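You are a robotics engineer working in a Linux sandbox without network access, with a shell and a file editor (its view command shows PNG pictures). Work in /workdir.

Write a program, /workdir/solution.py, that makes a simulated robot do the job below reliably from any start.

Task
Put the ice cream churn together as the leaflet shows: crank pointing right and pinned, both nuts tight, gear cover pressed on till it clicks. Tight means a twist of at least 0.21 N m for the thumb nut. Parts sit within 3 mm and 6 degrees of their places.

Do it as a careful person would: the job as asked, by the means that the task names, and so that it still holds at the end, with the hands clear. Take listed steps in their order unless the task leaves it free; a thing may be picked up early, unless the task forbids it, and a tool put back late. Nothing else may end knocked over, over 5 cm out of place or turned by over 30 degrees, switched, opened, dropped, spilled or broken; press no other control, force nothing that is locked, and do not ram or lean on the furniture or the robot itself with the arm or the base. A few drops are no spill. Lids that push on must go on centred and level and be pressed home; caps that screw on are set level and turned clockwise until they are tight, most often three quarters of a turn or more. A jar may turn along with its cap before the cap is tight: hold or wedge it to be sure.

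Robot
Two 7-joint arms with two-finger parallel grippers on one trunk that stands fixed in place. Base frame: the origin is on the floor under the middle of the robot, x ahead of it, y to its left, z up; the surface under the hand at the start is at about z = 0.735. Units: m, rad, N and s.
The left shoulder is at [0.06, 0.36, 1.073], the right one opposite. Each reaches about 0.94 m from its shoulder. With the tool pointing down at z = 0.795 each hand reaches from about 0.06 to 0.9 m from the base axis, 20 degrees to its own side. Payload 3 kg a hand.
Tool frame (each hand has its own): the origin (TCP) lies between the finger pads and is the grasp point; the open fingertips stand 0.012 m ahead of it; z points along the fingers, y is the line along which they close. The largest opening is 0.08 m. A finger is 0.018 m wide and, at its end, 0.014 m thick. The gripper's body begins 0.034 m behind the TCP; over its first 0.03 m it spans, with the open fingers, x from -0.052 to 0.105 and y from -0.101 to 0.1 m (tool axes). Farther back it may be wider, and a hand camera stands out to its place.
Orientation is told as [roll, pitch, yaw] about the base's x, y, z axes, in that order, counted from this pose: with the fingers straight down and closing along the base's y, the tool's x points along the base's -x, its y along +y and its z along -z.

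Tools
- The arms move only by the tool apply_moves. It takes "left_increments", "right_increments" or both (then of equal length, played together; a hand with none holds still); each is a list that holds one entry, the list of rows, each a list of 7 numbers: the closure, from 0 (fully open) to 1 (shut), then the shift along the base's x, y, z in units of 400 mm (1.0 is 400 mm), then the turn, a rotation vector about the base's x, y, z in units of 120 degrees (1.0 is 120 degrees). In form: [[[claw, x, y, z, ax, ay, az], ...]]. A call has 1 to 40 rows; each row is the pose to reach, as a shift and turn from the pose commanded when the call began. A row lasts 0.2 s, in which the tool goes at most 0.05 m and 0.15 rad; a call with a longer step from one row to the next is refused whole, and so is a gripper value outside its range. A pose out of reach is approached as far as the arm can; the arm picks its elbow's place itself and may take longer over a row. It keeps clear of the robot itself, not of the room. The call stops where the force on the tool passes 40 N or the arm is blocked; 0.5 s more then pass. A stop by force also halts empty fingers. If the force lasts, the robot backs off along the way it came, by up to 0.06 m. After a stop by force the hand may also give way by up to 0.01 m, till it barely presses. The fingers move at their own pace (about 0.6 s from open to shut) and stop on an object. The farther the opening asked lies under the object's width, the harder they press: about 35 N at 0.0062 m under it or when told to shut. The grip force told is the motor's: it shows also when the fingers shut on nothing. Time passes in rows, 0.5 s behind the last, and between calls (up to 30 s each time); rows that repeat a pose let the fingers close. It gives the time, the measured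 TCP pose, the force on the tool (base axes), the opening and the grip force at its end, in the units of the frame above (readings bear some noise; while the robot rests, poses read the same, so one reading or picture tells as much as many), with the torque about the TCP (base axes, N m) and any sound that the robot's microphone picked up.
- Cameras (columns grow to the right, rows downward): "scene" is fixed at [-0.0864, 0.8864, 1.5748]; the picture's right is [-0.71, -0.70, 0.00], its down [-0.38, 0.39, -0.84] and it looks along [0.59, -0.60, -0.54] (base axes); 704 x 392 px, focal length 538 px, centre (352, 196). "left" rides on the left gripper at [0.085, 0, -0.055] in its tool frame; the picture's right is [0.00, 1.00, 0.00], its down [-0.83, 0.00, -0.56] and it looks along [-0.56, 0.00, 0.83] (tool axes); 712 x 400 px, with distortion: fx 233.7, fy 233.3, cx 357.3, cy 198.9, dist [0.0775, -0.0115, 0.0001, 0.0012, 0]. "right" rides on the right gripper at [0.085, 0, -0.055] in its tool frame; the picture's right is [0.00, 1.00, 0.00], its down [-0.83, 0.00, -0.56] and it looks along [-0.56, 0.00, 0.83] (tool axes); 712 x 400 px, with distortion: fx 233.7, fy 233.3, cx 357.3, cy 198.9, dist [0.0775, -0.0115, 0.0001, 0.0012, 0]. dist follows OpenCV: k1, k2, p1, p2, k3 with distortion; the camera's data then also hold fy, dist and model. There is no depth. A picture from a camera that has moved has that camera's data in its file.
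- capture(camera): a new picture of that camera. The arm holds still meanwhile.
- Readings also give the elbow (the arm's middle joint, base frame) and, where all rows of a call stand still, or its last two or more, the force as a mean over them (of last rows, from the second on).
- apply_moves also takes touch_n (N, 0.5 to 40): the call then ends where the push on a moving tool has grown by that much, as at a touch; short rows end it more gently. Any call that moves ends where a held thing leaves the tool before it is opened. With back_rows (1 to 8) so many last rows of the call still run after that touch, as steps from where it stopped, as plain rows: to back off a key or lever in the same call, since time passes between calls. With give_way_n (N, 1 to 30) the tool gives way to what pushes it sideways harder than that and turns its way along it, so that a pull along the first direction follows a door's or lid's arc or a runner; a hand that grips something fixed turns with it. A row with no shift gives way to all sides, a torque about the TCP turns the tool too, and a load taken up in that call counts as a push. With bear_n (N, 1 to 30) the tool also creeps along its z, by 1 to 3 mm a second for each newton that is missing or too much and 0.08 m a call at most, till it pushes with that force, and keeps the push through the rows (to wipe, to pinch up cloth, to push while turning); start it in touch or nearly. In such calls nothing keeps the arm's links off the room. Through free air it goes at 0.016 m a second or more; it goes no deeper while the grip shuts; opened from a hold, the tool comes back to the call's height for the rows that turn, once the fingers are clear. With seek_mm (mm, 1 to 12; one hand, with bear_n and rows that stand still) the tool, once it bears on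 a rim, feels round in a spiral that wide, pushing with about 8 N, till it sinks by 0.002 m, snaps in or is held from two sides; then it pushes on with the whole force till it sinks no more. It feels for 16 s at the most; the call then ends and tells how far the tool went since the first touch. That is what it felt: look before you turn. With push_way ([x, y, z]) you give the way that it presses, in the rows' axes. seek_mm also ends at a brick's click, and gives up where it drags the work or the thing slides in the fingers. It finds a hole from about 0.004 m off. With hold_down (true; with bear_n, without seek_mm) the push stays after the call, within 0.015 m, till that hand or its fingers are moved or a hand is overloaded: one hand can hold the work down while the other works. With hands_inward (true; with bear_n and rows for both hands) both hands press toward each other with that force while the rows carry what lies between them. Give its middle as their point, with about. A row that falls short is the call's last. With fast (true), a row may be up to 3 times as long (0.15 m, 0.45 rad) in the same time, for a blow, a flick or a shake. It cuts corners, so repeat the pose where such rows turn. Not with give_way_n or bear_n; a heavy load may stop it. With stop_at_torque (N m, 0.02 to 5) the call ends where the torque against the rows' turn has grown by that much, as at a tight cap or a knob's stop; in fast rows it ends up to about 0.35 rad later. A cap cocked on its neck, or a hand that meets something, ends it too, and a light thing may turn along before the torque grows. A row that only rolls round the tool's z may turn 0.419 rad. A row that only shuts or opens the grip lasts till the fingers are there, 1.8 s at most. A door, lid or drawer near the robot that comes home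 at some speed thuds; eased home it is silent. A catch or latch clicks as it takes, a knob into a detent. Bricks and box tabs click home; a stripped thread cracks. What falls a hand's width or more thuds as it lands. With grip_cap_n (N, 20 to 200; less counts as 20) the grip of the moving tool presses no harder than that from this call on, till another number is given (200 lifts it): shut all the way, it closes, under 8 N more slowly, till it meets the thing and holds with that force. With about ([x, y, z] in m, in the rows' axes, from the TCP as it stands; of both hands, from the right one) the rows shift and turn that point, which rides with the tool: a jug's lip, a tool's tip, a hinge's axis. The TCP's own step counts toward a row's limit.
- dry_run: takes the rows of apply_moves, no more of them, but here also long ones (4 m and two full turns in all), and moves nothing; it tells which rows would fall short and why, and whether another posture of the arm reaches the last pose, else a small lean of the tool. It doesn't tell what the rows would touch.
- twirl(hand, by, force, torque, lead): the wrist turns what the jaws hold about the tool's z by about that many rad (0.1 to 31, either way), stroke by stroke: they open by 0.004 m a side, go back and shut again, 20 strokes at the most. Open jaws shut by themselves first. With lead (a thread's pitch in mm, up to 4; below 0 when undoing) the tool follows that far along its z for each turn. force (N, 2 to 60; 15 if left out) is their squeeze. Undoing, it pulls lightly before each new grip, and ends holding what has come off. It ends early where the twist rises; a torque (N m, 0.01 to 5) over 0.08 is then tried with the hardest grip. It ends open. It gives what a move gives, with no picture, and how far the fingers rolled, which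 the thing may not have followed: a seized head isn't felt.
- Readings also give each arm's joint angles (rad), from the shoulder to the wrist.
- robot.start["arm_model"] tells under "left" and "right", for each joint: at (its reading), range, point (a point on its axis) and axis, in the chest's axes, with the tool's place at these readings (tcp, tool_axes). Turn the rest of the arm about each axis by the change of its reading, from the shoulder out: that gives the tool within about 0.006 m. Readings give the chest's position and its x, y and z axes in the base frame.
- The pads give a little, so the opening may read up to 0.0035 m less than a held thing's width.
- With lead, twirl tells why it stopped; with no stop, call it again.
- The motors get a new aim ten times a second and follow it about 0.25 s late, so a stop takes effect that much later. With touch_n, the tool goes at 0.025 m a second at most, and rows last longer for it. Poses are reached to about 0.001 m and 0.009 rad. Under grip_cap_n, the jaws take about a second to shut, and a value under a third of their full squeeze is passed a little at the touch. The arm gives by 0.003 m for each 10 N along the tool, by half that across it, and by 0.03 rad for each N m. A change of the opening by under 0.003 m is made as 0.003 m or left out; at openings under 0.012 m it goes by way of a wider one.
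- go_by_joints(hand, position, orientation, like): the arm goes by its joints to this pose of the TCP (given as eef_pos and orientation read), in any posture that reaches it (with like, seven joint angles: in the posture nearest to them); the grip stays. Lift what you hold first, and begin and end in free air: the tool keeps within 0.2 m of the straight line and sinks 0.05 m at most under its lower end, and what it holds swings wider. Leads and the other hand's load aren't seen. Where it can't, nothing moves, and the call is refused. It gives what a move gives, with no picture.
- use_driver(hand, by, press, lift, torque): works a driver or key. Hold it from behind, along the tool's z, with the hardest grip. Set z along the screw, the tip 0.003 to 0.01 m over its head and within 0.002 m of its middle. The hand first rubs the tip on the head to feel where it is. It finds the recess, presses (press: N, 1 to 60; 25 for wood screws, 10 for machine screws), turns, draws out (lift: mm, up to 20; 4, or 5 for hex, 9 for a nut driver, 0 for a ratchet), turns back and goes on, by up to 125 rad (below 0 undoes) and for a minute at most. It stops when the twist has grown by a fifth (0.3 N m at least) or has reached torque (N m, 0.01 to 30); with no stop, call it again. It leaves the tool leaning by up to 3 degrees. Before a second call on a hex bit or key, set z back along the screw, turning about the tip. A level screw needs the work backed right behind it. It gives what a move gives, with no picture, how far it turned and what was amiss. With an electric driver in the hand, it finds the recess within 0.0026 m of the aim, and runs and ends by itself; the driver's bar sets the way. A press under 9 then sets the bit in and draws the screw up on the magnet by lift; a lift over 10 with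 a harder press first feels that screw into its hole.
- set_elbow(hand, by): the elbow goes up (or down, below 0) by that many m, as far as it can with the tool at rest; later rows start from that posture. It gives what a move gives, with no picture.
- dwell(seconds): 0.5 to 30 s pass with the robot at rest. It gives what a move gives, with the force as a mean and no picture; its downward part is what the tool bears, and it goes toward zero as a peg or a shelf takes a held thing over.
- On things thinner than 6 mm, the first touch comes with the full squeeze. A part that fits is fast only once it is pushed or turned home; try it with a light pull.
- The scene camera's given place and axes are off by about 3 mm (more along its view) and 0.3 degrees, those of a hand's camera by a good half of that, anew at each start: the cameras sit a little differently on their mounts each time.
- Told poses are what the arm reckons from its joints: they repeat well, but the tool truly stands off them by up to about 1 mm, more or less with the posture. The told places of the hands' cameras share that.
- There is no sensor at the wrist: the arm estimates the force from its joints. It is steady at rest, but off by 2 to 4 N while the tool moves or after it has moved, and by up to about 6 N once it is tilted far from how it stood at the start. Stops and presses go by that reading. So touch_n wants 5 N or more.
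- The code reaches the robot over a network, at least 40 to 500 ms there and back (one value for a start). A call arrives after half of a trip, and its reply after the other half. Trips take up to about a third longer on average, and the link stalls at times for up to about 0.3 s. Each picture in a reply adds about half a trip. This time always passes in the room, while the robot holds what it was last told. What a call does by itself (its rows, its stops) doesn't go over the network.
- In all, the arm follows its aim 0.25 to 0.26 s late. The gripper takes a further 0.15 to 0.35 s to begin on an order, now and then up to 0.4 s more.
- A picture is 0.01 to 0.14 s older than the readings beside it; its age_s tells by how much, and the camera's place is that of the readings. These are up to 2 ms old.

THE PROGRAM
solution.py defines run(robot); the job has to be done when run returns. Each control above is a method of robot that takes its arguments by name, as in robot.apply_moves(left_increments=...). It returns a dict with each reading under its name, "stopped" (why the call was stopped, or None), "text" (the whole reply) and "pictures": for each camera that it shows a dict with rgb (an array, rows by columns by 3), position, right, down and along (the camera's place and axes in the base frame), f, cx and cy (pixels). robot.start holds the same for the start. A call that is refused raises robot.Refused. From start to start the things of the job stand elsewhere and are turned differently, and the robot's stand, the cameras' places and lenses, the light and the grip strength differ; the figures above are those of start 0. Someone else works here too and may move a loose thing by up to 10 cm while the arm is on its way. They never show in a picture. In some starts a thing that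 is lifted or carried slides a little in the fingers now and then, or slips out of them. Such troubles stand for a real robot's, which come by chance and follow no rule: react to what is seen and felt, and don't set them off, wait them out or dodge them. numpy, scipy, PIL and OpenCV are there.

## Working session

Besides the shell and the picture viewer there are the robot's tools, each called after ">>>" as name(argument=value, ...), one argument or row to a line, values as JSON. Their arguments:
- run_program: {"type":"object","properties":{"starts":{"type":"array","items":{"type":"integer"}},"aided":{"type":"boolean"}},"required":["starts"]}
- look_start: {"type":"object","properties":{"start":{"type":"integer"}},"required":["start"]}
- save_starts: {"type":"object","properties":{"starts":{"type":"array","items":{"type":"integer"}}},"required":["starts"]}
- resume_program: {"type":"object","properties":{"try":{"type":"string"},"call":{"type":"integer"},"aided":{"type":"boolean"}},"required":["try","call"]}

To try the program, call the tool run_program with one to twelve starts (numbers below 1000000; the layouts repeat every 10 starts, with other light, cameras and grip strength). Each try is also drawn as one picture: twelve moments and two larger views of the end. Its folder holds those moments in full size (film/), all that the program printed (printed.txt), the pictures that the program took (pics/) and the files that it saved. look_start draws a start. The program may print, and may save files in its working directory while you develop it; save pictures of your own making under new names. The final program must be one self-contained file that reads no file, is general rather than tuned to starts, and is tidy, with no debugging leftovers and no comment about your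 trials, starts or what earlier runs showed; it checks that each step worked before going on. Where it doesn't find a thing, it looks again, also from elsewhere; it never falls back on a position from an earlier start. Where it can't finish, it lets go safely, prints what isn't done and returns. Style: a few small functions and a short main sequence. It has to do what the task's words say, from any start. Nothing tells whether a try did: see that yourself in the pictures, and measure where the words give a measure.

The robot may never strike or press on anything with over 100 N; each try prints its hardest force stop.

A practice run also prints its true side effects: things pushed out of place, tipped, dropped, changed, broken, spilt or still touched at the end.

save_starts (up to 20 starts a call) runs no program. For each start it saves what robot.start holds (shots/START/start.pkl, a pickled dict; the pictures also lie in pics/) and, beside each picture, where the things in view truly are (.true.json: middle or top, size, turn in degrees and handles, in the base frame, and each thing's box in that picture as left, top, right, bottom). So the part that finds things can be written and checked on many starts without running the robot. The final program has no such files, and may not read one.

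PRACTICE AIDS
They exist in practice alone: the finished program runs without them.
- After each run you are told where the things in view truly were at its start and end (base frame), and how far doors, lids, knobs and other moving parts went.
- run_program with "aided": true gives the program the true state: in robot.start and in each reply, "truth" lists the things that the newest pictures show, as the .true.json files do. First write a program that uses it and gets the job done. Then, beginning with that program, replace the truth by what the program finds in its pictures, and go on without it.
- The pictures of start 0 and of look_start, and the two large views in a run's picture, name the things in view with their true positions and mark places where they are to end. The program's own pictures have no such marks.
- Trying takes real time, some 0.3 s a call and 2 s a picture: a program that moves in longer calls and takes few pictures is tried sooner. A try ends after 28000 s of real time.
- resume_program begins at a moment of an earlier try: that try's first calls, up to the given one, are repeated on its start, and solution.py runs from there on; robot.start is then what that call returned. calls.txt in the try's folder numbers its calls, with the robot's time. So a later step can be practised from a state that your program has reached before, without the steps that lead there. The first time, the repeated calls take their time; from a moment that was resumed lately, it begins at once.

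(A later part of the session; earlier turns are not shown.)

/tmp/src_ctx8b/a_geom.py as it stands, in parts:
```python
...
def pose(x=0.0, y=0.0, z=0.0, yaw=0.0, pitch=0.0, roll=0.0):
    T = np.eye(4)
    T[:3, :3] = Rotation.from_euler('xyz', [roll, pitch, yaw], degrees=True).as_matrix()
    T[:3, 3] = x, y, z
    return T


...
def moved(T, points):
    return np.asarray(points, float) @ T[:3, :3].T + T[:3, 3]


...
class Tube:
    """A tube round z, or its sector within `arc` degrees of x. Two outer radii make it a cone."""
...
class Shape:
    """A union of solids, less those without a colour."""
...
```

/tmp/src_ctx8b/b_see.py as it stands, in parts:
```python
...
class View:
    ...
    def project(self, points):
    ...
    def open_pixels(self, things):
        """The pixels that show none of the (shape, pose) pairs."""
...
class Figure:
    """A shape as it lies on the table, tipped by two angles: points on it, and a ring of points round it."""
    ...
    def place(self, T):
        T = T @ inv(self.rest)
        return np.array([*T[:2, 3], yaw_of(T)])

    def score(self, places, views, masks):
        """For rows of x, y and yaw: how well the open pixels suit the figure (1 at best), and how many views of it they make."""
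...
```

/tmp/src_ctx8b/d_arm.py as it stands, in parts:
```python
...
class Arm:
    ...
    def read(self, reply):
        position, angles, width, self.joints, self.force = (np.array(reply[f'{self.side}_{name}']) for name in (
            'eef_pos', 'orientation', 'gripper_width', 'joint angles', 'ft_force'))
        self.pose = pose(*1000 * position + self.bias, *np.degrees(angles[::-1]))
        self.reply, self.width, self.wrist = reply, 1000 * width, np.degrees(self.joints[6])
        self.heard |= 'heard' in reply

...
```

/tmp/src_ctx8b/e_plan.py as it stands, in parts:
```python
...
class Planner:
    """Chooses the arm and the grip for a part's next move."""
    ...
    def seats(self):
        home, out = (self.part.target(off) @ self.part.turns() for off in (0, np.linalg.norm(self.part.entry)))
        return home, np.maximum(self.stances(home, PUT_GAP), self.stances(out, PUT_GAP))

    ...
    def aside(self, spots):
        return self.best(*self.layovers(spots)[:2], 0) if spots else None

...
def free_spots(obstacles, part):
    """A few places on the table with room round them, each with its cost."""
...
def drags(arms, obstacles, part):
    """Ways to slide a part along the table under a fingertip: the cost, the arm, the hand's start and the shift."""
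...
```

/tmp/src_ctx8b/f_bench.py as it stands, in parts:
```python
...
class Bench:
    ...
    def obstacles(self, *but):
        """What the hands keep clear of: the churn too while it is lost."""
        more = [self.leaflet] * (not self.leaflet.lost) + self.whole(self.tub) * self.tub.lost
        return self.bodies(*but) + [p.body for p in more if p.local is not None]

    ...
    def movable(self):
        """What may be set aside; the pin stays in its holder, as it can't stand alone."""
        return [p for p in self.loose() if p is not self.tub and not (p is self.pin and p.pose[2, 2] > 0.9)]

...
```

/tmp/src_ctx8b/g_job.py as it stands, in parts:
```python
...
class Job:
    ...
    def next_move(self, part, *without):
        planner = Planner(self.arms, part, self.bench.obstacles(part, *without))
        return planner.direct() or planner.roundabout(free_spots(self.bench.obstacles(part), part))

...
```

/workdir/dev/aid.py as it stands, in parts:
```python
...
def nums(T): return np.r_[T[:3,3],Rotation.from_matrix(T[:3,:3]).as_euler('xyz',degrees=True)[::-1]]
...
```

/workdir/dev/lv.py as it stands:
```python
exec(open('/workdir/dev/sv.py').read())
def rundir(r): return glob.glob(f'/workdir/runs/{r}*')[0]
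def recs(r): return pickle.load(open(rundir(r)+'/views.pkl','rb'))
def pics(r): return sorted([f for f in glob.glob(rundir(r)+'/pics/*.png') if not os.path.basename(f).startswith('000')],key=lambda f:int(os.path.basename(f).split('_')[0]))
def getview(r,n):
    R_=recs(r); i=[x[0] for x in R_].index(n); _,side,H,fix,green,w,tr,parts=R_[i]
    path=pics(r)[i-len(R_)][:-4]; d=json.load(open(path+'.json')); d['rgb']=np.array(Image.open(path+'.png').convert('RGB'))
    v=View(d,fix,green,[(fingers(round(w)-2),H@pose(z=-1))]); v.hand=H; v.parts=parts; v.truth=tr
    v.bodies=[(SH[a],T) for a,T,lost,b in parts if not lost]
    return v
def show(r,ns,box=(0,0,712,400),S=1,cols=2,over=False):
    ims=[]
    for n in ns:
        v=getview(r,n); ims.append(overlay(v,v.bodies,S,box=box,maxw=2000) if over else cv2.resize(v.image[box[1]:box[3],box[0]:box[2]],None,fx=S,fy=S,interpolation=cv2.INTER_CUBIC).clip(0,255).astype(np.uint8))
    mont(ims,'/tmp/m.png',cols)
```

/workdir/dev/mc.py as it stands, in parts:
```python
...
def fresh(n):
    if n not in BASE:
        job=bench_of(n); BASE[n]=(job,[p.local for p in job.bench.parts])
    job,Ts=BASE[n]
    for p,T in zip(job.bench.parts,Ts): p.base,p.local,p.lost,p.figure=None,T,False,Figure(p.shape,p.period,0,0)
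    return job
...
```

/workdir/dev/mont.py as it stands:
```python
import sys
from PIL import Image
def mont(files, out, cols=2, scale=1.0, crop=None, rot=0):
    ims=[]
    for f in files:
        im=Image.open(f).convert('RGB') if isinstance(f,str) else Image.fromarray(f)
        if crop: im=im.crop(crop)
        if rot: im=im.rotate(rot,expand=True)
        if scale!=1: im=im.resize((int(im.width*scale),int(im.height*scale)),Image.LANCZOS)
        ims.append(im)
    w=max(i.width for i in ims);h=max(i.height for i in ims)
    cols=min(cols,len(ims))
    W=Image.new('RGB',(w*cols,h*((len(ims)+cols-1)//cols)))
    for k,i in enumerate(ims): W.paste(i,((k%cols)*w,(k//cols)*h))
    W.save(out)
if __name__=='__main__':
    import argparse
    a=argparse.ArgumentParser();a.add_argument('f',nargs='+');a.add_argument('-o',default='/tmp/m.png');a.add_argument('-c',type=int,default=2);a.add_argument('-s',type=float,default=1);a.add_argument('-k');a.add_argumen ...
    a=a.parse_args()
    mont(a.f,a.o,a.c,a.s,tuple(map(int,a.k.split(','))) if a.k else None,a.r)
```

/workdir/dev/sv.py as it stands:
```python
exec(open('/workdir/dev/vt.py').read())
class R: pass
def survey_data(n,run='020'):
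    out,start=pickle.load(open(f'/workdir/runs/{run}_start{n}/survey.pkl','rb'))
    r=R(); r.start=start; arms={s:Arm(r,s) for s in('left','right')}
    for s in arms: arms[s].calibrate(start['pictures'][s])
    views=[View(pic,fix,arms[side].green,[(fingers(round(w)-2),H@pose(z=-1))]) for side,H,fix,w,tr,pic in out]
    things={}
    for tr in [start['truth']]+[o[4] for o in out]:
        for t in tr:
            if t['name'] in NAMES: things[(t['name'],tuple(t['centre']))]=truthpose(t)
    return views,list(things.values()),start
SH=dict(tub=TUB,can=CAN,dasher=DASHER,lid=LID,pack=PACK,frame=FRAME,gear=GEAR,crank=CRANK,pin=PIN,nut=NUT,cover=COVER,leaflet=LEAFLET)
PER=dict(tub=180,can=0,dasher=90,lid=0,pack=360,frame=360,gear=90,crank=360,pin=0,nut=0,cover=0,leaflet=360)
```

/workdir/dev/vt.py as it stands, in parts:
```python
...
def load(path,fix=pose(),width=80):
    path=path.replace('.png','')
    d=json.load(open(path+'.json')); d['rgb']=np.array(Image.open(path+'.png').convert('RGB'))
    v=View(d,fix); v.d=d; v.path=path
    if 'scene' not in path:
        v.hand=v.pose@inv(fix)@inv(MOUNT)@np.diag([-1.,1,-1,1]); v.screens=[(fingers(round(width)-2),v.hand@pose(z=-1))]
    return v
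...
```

View /tmp/m.png

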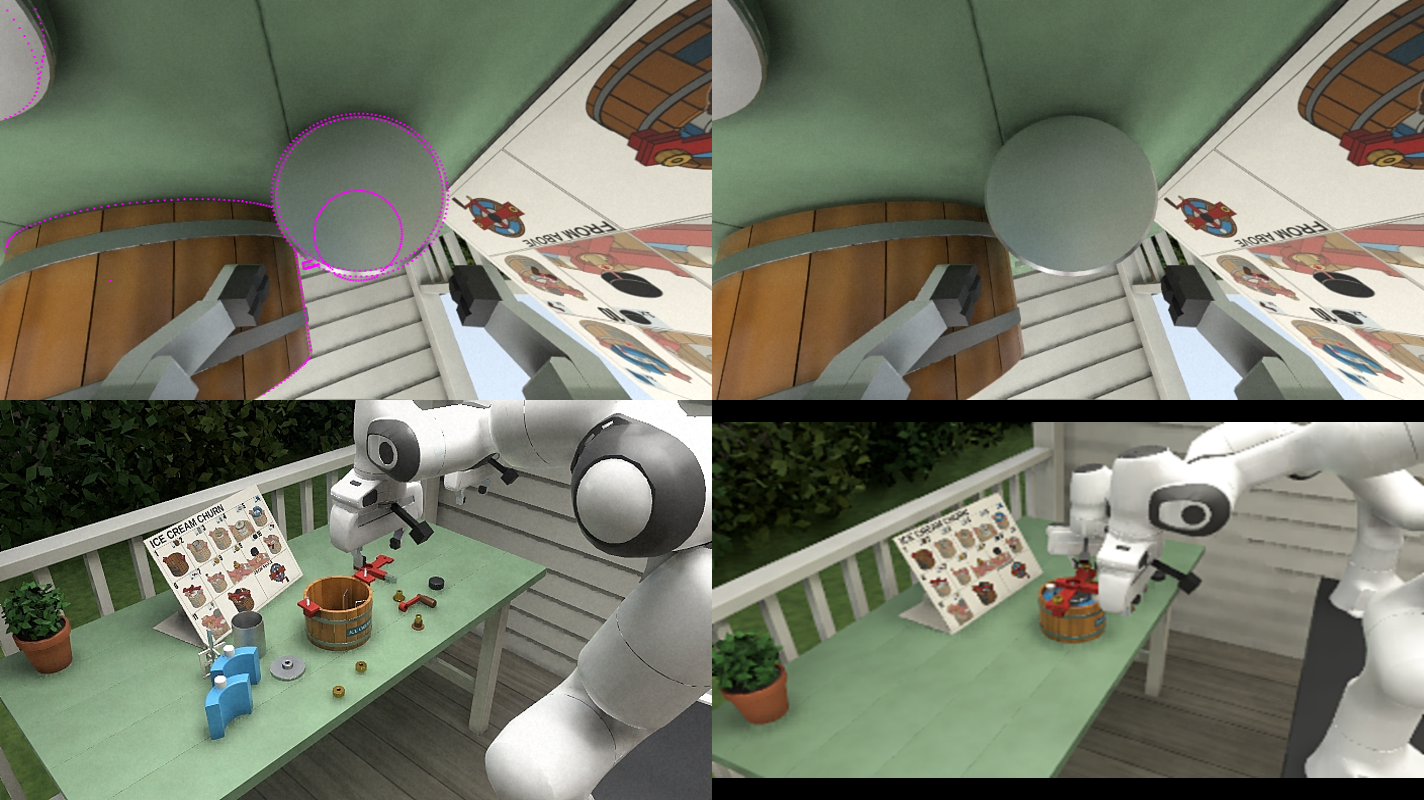

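```bash
cd /workdir && export OMP_NUM_THREADS=1 OPENBLAS_NUM_THREADS=1 && grep -H -E "find can near.*tilt (90|180)" runs/*/log.txt | cut -c1-160; cat > /tmp/a.py <<'EOF'
exec(open('/workdir/dev/lv.py').read())
def last(r,n,k=3): return [x[0] for x in recs(r) if x[0]<=n][-k:]
ims=[]
for r,n in [('049_start62',141),('049_start66',67),('049_start66',248),('049_start66',279)]:
    for m in last(r,n):
        v=getview(r,m); T=[p for p in v.parts if p[0]=='can'][0][1]; c=v.project(moved(T,CAN.middle)).astype(int)
        x0=np.clip(c[0]-130,0,712-260); y0=np.clip(c[1]-110,0,400-220)
        ims.append(cv2.resize(v.image[y0:y0+220,x0:x0+260],None,fx=1.4,fy=1.4,interpolation=cv2.INTER_CUBIC).clip(0,255).astype(np.uint8))
mont(ims,'/tmp/m.png',3)
EOF
python3 /tmp/a.py
```

```text
runs/049_start62/log.txt:#141 find can near (858.2 173.2 772.7) yaw 97 tilt 90 true-est (0.8 -0.2 0.3) yaw 0 tilt 90/90
runs/049_start62/log.txt:#182 find can near (858.1 173.4 772.7) yaw 97 tilt 90 true-est (0.9 -0.4 0.3) yaw 0 tilt 90/90
runs/049_start62/log.txt:#223 find can near (858.1 173.5 772.7) yaw 97 tilt 90 true-est (0.9 -0.5 0.3) yaw 0 tilt 90/90
runs/049_start62/log.txt:#266 find can near (858.2 173.6 772.7) yaw 97 tilt 90 true-est (0.8 -0.6 0.3) yaw 0 tilt 90/90
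runs/049_start66/log.txt:#67 find can near (808.8 407.7 772.7) yaw 143 tilt 90 true-est (0.2 0.3 0.3) yaw 0 tilt 90/90
runs/049_start66/log.txt:#217 find can near (805.2 403.0 772.7) yaw 144 tilt 90 true-est (-0.2 -0.0 0.3) yaw 0 tilt 90/90
runs/049_start66/log.txt:#248 find can near (676.1 548.8 772.7) yaw 90 tilt 90 true-est (-1.1 0.2 0.3) yaw 0 tilt 90/90
runs/049_start66/log.txt:#279 find can near (676.1 553.3 784.0) yaw -120 tilt 0 true-est (0.9 0.7 -0.0) yaw 0 tilt 180/0
```

View /tmp/m.png

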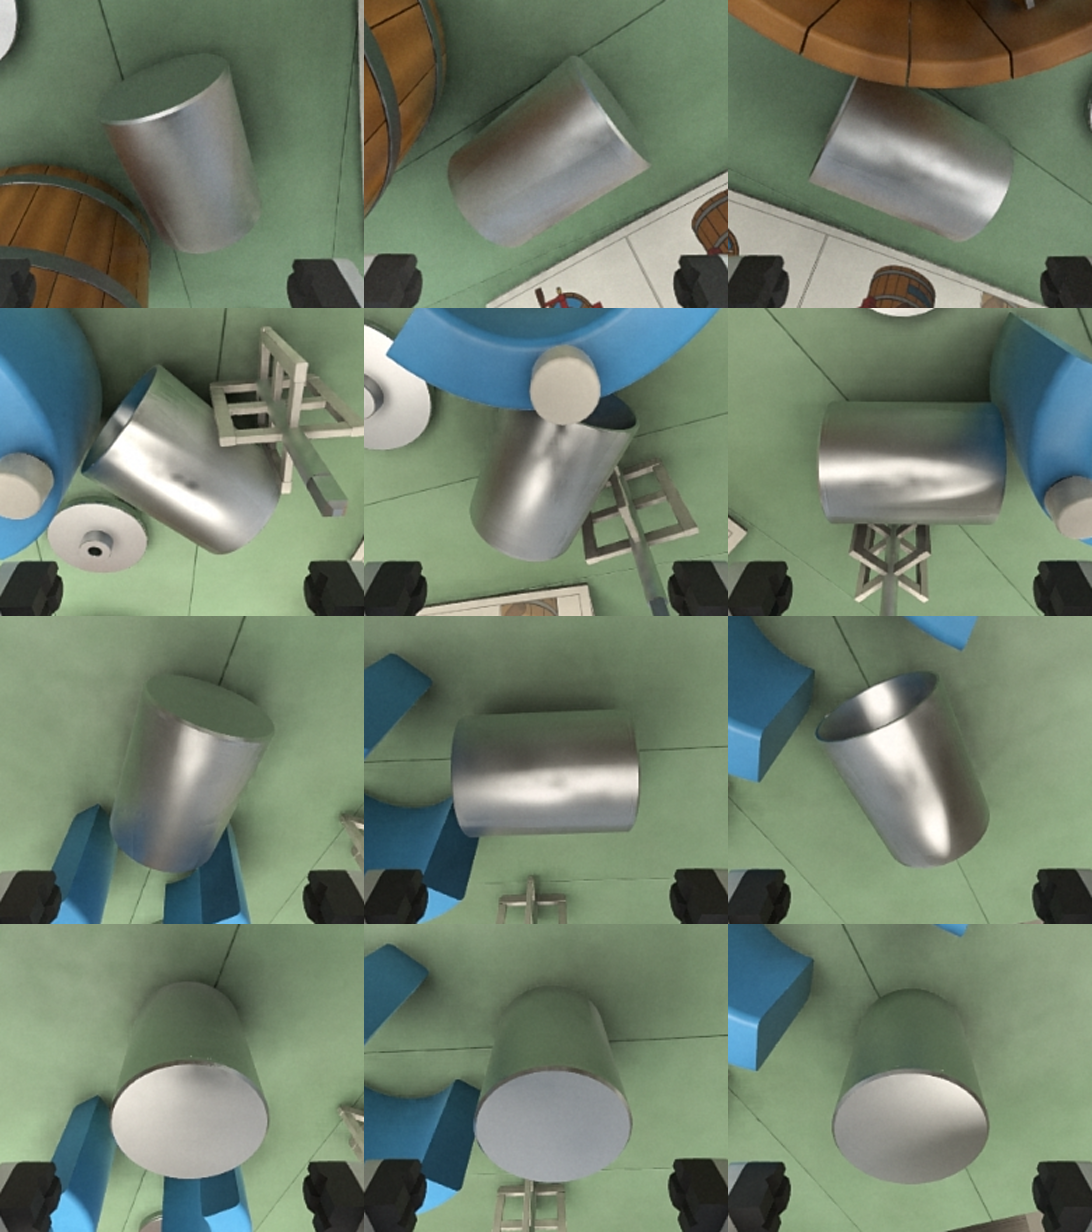

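```bash
cd /workdir && export OMP_NUM_THREADS=1 OPENBLAS_NUM_THREADS=1 && cat dev/vt.py | head -20; cp -r src /tmp/src_ctx9a; cat > /tmp/a.py <<'EOF'
exec(open('/workdir/dev/lv.py').read())
def last(r,n,k=3): return [x[0] for x in recs(r) if x[0]<=n][-k:]
CAN2=Shape(Tube('mirror', 37, 37.7, (0, 98)), Tube('steel', 35.6, 37.1, (0.9, 98)), Tube('steel', 0, 35.7, (0.9, 3)), Tube('table', 0, 37.1, (0, 1)))
for r,n in [('049_start62',141),('049_start62',182),('049_start66',67),('049_start66',217),('049_start66',248)]:
    vs=[getview(r,m) for m in last(r,n)]
    nxt=[x for x in recs(r) if x[0]>n][0]; T=[p for p in nxt[7] if p[0]=='can'][0][1]
    others=[b for b in vs[0].bodies]; masks=[v.open_pixels(others) for v in vs]
    for sh in (CAN,CAN2):
        F=Figure(sh,0,90,0); pl=F.place(T); out=[]
        for d in (0,180):
            p=pl+(0,0,d); m,q=fit([(sh,F.at(p))],vs,pose(*p[:2],TABLE),(3,3,0,0,0,4),others); p=F.place(m@F.at(p))
            out.append('q %.2f s %.2f'%(q,F.score(p[None],vs,masks)[0][0]))
        print(r,n,'yaw %.0f'%pl[2],out,np.bincount(F.colours))
EOF
python3 /tmp/a.py
```

```text
import sys, json, glob, time, os, pickle
sys.path.insert(0,'/workdir/dev')
from PIL import Image
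from mont import mont
for f in sorted(glob.glob('/workdir/src/*.py')): exec(compile(open(f).read(),f,'exec'))
np.set_printoptions(precision=1,suppress=True,linewidth=200)
MOUNT=np.eye(4); MOUNT[:3,:3]=np.array([[0,1,0],[-0.8268,0,-0.5625],[-0.5625,0,0.8268]]).T; MOUNT[:3,3]=[85,0,-55]
def nums(T): return np.r_[T[:3,3],Rotation.from_matrix(T[:3,:3]).as_euler('xyz',degrees=True)[::-1]]
def load(path,fix=pose(),width=80):
    path=path.replace('.png','')
    d=json.load(open(path+'.json')); d['rgb']=np.array(Image.open(path+'.png').convert('RGB'))
    v=View(d,fix); v.d=d; v.path=path
    if 'scene' not in path:
        v.hand=v.pose@inv(fix)@inv(MOUNT)@np.diag([-1.,1,-1,1]); v.screens=[(fingers(round(width)-2),v.hand@pose(z=-1))]
    return v
def overlay(view,things,S=4,margin=15,others=(),box=None,maxw=700):
    uv=view.project(visible_edges(view,things,others,view.eye,9999)[0]); H,W=view.image.shape[:2]
    if len(uv)==0 and not box: return np.zeros((10,10,3),np.uint8)
    if box: x0,y0,x1,y1=box
    else: x0,y0=np.maximum(uv.min(0)-margin,0).astype(int); x1,y1=np.minimum(uv.max(0)+margin,[W,H]).astype(int)
049_start62 141 yaw 97 ['q 0.52 s 0.51', 'q 0.54 s 0.43'] [  0   0   0   0 200]
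049_start62 141 yaw 97 ['q 0.52 s 0.46', 'q 0.54 s 0.66'] [ 44   0   0   0 156]
049_start62 182 yaw 97 ['q 0.52 s 0.47', 'q 0.56 s 0.40'] [  0   0   0   0 200]
049_start62 182 yaw 97 ['q 0.52 s 0.42', 'q 0.56 s 0.61'] [ 44   0   0   0 156]
049_start66 67 yaw 143 ['q 0.56 s 0.51', 'q 0.54 s 0.45'] [  0   0   0   0 200]
049_start66 67 yaw 143 ['q 0.56 s 0.48', 'q 0.54 s 0.40'] [ 44   0   0   0 156]
049_start66 217 yaw 145 ['q 0.57 s 0.61', 'q 0.53 s 0.59'] [  0   0   0   0 200]
049_start66 217 yaw 145 ['q 0.57 s 0.58', 'q 0.53 s 0.48'] [ 44   0   0   0 156]
049_start66 248 yaw 90 ['q 0.51 s 0.60', 'q 0.51 s 0.53'] [  0   0   0   0 200]
049_start66 248 yaw 90 ['q 0.51 s 0.47', 'q 0.51 s 0.67'] [ 44   0   0   0 156]
```

```bash
cd /workdir && export OMP_NUM_THREADS=1 OPENBLAS_NUM_THREADS=1 && grep -E 'STAGED|RECOVER|find|take|PUT|SHOVE|DRAG|PULL|CHECK|LEAN|left the|blocked|=====' runs/049_start63/log.txt | cut -c1-200 | head -60; cat dev/st.py; cat dev/mc.py; ls runs/049_start63/*.pkl | tr '\n' ' '
```

```text
#0 ===== tub t=0 cpu 1
#10 take nut left (680.2 177.1 750.0 -24.7 0.0 0.0) -> (675.0 550.0 750.0 -0.0 0.0 0.0) cpu 42
#20 PUT DOWN nut (675.0 550.0 750.0) tilt 0
#39 find nut near (675.6 549.9 744.0) yaw 138 tilt 0 true-est (0.4 0.1 -0.0) yaw 0 tilt 0/0
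#51 PULLED (811.1 104.9 735.0 2.8 0.0 0.0) goal (722.0 80.0 735.0 0.0 0.0 0.0) [('left', '(642.4 58.8 913.2 -74.8 -0.1 -0.0)')]
#60 find tub wide (725.8 77.3 809.2) yaw -3 tilt 0 true-est (0.2 1.7 -0.2) yaw 0 tilt 0/0
#60 ===== can t=140 cpu 58
#60 take can left (849.0 306.2 823.0 -35.9 -6.0 0.0) -> (725.6 77.5 837.0 -48.1 -6.0 0.0) cpu 59
#82 ===== dasher t=188 cpu 61
#82 take dasher left (837.9 412.9 855.0 -4.0 0.0 0.0) -> (725.8 79.2 873.0 -3.0 0.0 0.0) cpu 72
#95 STAGED DROP dasher (807.3 322.2 1020.0 -3.7 -0.0 -0.0) up 165
#96 RECOVER staged 1
#109 find dasher wide LOST
#123 find dasher wide (941.4 228.9 760.2) yaw 175 tilt 90 
#133 find dasher near (940.9 229.9 760.2) yaw 175 tilt 90 true-est (1.1 1.1 -0.2) yaw 0 tilt 90/90
#133 SHOVE pack (752.2 448.7 789.8) yaw -11 tilt 0
#133 RECOVER no way to get at the pack
#142 find pack wide (752.1 448.6 789.8) yaw -11 tilt 0 
#154 find pack near (752.2 449.3 789.8) yaw -11 tilt 0 true-est (-0.2 0.7 0.2) yaw 0 tilt 0/0
#154 SHOVE pack (752.2 449.3 789.8) yaw -11 tilt 0
#154 RECOVER no way to get at the pack
#164 find pack wide (752.4 448.7 789.8) yaw -11 tilt 0 
#178 find pack near (752.2 449.2 789.8) yaw -11 tilt 0 true-est (-0.2 0.8 0.2) yaw -0 tilt 0/0
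#178 SHOVE pack (752.2 449.2 789.8) yaw -11 tilt 0
#178 RECOVER no way to get at the pack
#188 find pack wide (752.0 448.4 789.8) yaw -11 tilt 0 
#200 find pack near (752.3 449.3 789.8) yaw -11 tilt 0 true-est (-0.3 0.7 0.2) yaw 0 tilt 0/0
#200 SHOVE pack (752.3 449.3 789.8) yaw -11 tilt 0
#200 RECOVER no way to get at the pack
import sys; print('STATE=',repr(open(sys.argv[1],'rb').read()))
# random landings after a slip, ideal execution: python3 dev/mc.py seed0 seed1 [names]
exec(open('/workdir/dev/p1.py').read().split("if __name__")[0])
from copy import deepcopy
BASE={}
def fresh(n):
    if n not in BASE:
        job=bench_of(n); BASE[n]=(job,[p.local for p in job.bench.parts])
    job,Ts=BASE[n]
    for p,T in zip(job.bench.parts,Ts): p.base,p.local,p.lost,p.figure=None,T,False,Figure(p.shape,p.period,0,0)
    return job
def lie(p,T):
    T,rest=min(((U,r) for U in T@p.turns() for r in p.rests),key=lambda x:np.linalg.norm(pose(pitch=x[1][0],roll=x[1][1])[2,:3]-x[0][2,:3]))
    p.figure=F=Figure(p.shape,p.period,*rest)
    ax=T[:3,2]; yaw=F.place(T)[2] if p.period or abs(ax[2])>0.99 else np.degrees(np.arctan2(ax[1],ax[0]))
    p.base=None; p.local=F.at([*moved(T,p.shape.middle)[:2],yaw])
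def case(seed,names=None):
    rng=np.random.default_rng(seed); job=fresh(40+seed%10); B=job.bench
    k=rng.choice([i for i,p in enumerate(B.parts) if i and (not names or p.name in names)]); p=B.parts[k]
    for q in B.parts[1:k]: q.lost=True; q.settle()
    others=B.obstacles(p); start=p.middle[:2]; rest=p.rests[rng.integers(len(p.rests))] if p is not B.pin else SIDE
    F=Figure(p.shape,p.period,*rest); along=rng.uniform(0,1)*(rng.random()<0.3)
    for _ in range(300):
        xy=start+along*(WORK_SPOT[:2,3]-start)+rng.normal(size=2)*rng.choice([20,50]); T=F.at([*xy,rng.uniform(0,360)]); pts=moved(T,p.shape.cloud[::3])
        if xy[0]>540 and np.linalg.norm(xy-WORK_SPOT[:2,3])>90 and all(s.distance(moved(inv(U),pts)).min()>0.5 for s,U in others): break
        along*=0.98
    p.local,p.figure=T,F
    return job,p,'%d %s %s (%.0f %.0f %.0f) tub %.0f'%(seed,p.name,rest,*F.place(T),np.linalg.norm(xy-WORK_SPOT[:2,3]))
def play(job,p,limit=8):
    out=[]
    def take(part,plan): out.append('%s%s %.0f/%.0f>%.0f/%.0f t%.0f'%('' if part is p else '['+part.name+']',plan.arm.side[0],*nums(part.pose@plan.grip)[4:],*nums(plan.end@plan.grip)[4:],tilt(plan.end))); job.plan=plan; return plan
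    job.centre_shaft=lambda p:0; job.take=take; job.put_down=lambda part,*a:lie(part,job.plan.end); job.insert=lambda *a:True; job.let_go=lambda *a:0; job.inspect=lambda *a:True
    def pull(goals):
        for g in goals:
            o=sorted(tugs(job.arms,job.bench.obstacles(),job.bench.tub,g),key=itemgetter(0))
            if o: out.append('PULL %s %s w%d'%(g[:2,3].round(),o[0][1].side,o[0][3])); job.bench.tub.local=g; return
        raise Setback('no pull')
    job.pull=pull
    def shove(part):
        obstacles=job.bench.obstacles(part)
        t=time.time(); cost, arm, start, shift = min(drags(job.arms, obstacles, part), key=itemgetter(0), default=[np.inf] * 4)
        if cost==np.inf: raise Setback('no push')
        out.append('SHOVE %s %s lean %.0f back %.0f (%.0fs)'%('' if part is p else part.name,shift[:2].round(),nums(start)[4],np.linalg.norm(start[:2,3]-part.middle[:2]),time.time()-t)); part.local=pose(*shift)@part.local
    job.drag=shove
    for a in job.arms: a.look=lambda:0
    for _ in range(limit):
        try:
            if job.mount(p): return out,True
        except Setback as e: return out+[str(e)],False
    return out+['LOOP'],False
if __name__=='__main__':
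    for seed in range(int(sys.argv[1]),int(sys.argv[2])) if sys.argv[1]!='-' else map(int,sys.argv[2].split(',')):
        t=time.time(); job,p,txt=case(seed,sys.argv[3] if len(sys.argv)>3 else None); out,ok=play(job,p)
        print('ok  ' if ok else 'FAIL',txt,'|',', '.join(out),'%.0fs'%(time.time()-t),flush=True)
runs/049_start63/state_0.pkl runs/049_start63/state_10.pkl runs/049_start63/state_133.pkl runs/049_start63/state_154.pkl runs/049_start63/state_178.pkl runs/049_start63/state_200.pkl runs/049_start63/state_39.pkl runs/049_start63/state_51.pkl runs/049_start63/state_60.pkl runs/049_start63/state_82.pkl runs/049_start63/state_97.pkl runs/049_start63/views.pkl 
```

```bash
cd /workdir && export OMP_NUM_THREADS=1 OPENBLAS_NUM_THREADS=1 && cat dev/p1.py | head -40; cat > dev/ls2.py <<'EOF'
exec(open('/workdir/dev/mc.py').read().split("if __name__")[0])
def state(path):
    job=fresh(40); B=job.bench
    n,i,ps,ar=pickle.load(open(path,'rb'))
    for p,(T,m,lost,tip,tu) in zip(B.parts+[B.leaflet,B.holder],ps): p.local,p.base,p.lost,p.figure,p.tumbled=T,p.parent if m else None,lost,tip and Figure(p.shape,p.period,*tip),tu
    return job,B.parts[i]
EOF
cat > /tmp/a.py <<'EOF'
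exec(open('/workdir/dev/ls2.py').read())
job,p=state('runs/049_start63/state_154.pkl'); B=job.bench
for q in B.parts+[B.leaflet]: print(q.name,q.lost,q.middle,nums(q.pose)[3:])
P=Planner(job.arms,p,B.obstacles(p)); print(P.picks.min(),np.isfinite(P.picks).sum(),P.seats[1].min())
print([(T[:2,3],c) for T,c in free_spots(B.obstacles(p),p)])
for q in B.movable():
    if q is not p and np.linalg.norm(q.middle-p.middle)<330:
        plan=job.next_move(p,q); print(q.name,plan and (nums(p.pose@plan.grip),nums(plan.end@plan.grip)))
        if plan:
            ob=B.obstacles(q); sp=free_spots([*ob,(HAND,p.pose@plan.grip),(HAND,plan.end@plan.grip)],q); Q=Planner(job.arms,q,ob); print([T[:2,3] for T,c in sp],Q.picks.min(),Q.aside(sp))
print(len(list(drags(job.arms,B.obstacles(p),p))))
EOF
python3 /tmp/a.py
```

```text
# offline planner test on the saved survey layouts, with parts tipped
exec(open('/workdir/dev/sv.py').read())
import sys,warnings; warnings.filterwarnings('ignore')
def bench_of(n):
    views,things,start=survey_data(n); r=R(); r.start=start; job=Job(r); B=job.bench; things=list(things)
    for p in B.parts+[B.leaflet]:
        i=next(i for i,t in enumerate(things) if t[0]==p.name); p.local,p.lost=things.pop(i)[1],False
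    B.holder.local,B.holder.lost=B.pin.local,False; B.tub.local=WORK_SPOT
    for p in B.parts:
        if p.name=='nut' and np.linalg.norm(p.local[:2,3]-WORK_SPOT[:2,3])<130: p.local=pose(600,300,735)
    return job
def tilt(T): return np.degrees(np.arccos(np.clip(T[2,2],-1,1)))
def route(job,p):
    out=[]
    for _ in range(5):
        t=time.time(); plan=job.next_move(p)
        if not plan: return out+['NONE %.0fs'%(time.time()-t)]
        a,b=nums(p.pose@plan.grip),nums(plan.end@plan.grip)
        out.append('%s %.0f>%.0f t%.0f %.0fs'%(plan.arm.side[0],a[4],b[4],tilt(plan.end),time.time()-t))
        if plan.final: return out
        rest=min(p.rests,key=lambda r:np.linalg.norm(pose(pitch=r[0],roll=r[1])[2,:3]-plan.end[2,:3])); F=Figure(p.shape,p.period,*rest); p.local=F.at([*moved(plan.end,p.shape.middle)[:2],F.place(plan.end)[2]])
    return out+['LOOP']
if __name__=='__main__':
  for n in map(int,sys.argv[2:]):
    job=bench_of(n); rng=np.random.default_rng(n)
    for p in job.bench.parts[1:]:
        T0=p.local; res=[]
        for rest in ([UPRIGHT] if sys.argv[1]=='up' else [r for r in p.rests if r!=UPRIGHT]):
            p.local=T0 if rest==UPRIGHT else Figure(p.shape,p.period,*rest).at([*T0[:2,3]+[0,-25*(p.name=='pin')],rng.uniform(0,360)])
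            res.append((rest,route(job,p)))
        print(n,p.name,*(res if sys.argv[1]!='up' else res[0][1]),flush=True); p.lost=True; p.settle()Traceback (most recent call last):
  File "/tmp/a.py", line 1, in <module>
    exec(open('/workdir/dev/ls2.py').read())
    ~~~~^^^^^^^^^^^^^^^^^^^^^^^^^^^^^^^^^^^^
  File "<string>", line 1, in <module>
  File "<string>", line 2
    exec(open('/workdir/dev/p1.py').read().split("
                                                 ^
SyntaxError: unterminated string literal (detected at line 2)
```

```bash
cd /workdir && export OMP_NUM_THREADS=1 OPENBLAS_NUM_THREADS=1 && sed -i '1s/.*/exec(open("\/workdir\/dev\/mc.py").read().rsplit("if __name__",1)[0])/' dev/ls2.py && python3 /tmp/a.py
```

```text
tub False [725.8  78.7 809.2] [-3.  0.  0.]
can False [725.8  79.2 798. ] [-3.  0.  0.]
dasher False [940.9 229.9 760.2] [ 85.1 -45.   90. ]
lid False [732.1 303.1 746. ] [132.2   0.    0. ]
pack False [608.  425.  789.8] [2.6 0.  0. ]
pack True [752.2 449.3 789.8] [-11.   0.   0.]
frame False [ 896.  -143.4  745.3] [4.6 0.  0. ]
nut False [574.1 189.5 744. ] [-92.7   0.    0. ]
nut False [675.6 549.9 744. ] [138.1   0.    0. ]
gear False [ 706.8 -264.6  748. ] [80.6  0.   0. ]
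cover False [ 599.6 -220.6  747.3] [-139.    0.    0.]
crank False [ 723.7 -139.2  747.4] [-19.2   0.    0. ]
pin False [624.8 -65.1 752.9] [-48.5   0.    0. ]
leaflet False [1077.    40.1  867.8] [-0.1  0.   0. ]
5.180435473918165 27 0.16566325673549778
[(array([825., 475.]), np.float64(1.3037473615773427)), (array([ 800., -400.]), np.float64(2.465536752745086)), (array([850., 225.]), np.float64(3.158922504983088)), (array([725., 450.]), np.float64(3.3109316479666195)), (array([ 600., -400.]), np.float64(3.387553055545708))]
lid (array([904.1, 233.1, 788.4,  -4.9, -30. ,   0. ]), array([825. , 438. , 788.4,  90. , -30. ,   0. ]))
[array([650., 275.]), array([ 775., -400.]), array([775., 550.]), array([ 675., -400.]), array([ 825., -325.])] 0.4580978031314594 Plan(arm=<__main__.Arm object at 0x7f09cc7a5450>, grip=array([[-1., -0.,  0.,  0.],
       [ 0., -1.,  0.,  0.],
       [ 0.,  0.,  1., 24.],
       [ 0.,  0.,  0.,  1.]]), width=np.int64(26), end=array([[ -0.9,  -0.5,   0. , 650. ],
       [  0.5,  -0.9,   0. , 275. ],
       [  0. ,   0. ,   1. , 735. ],
       [  0. ,   0. ,   0. ,   1. ]]), final=np.False_)
302
```

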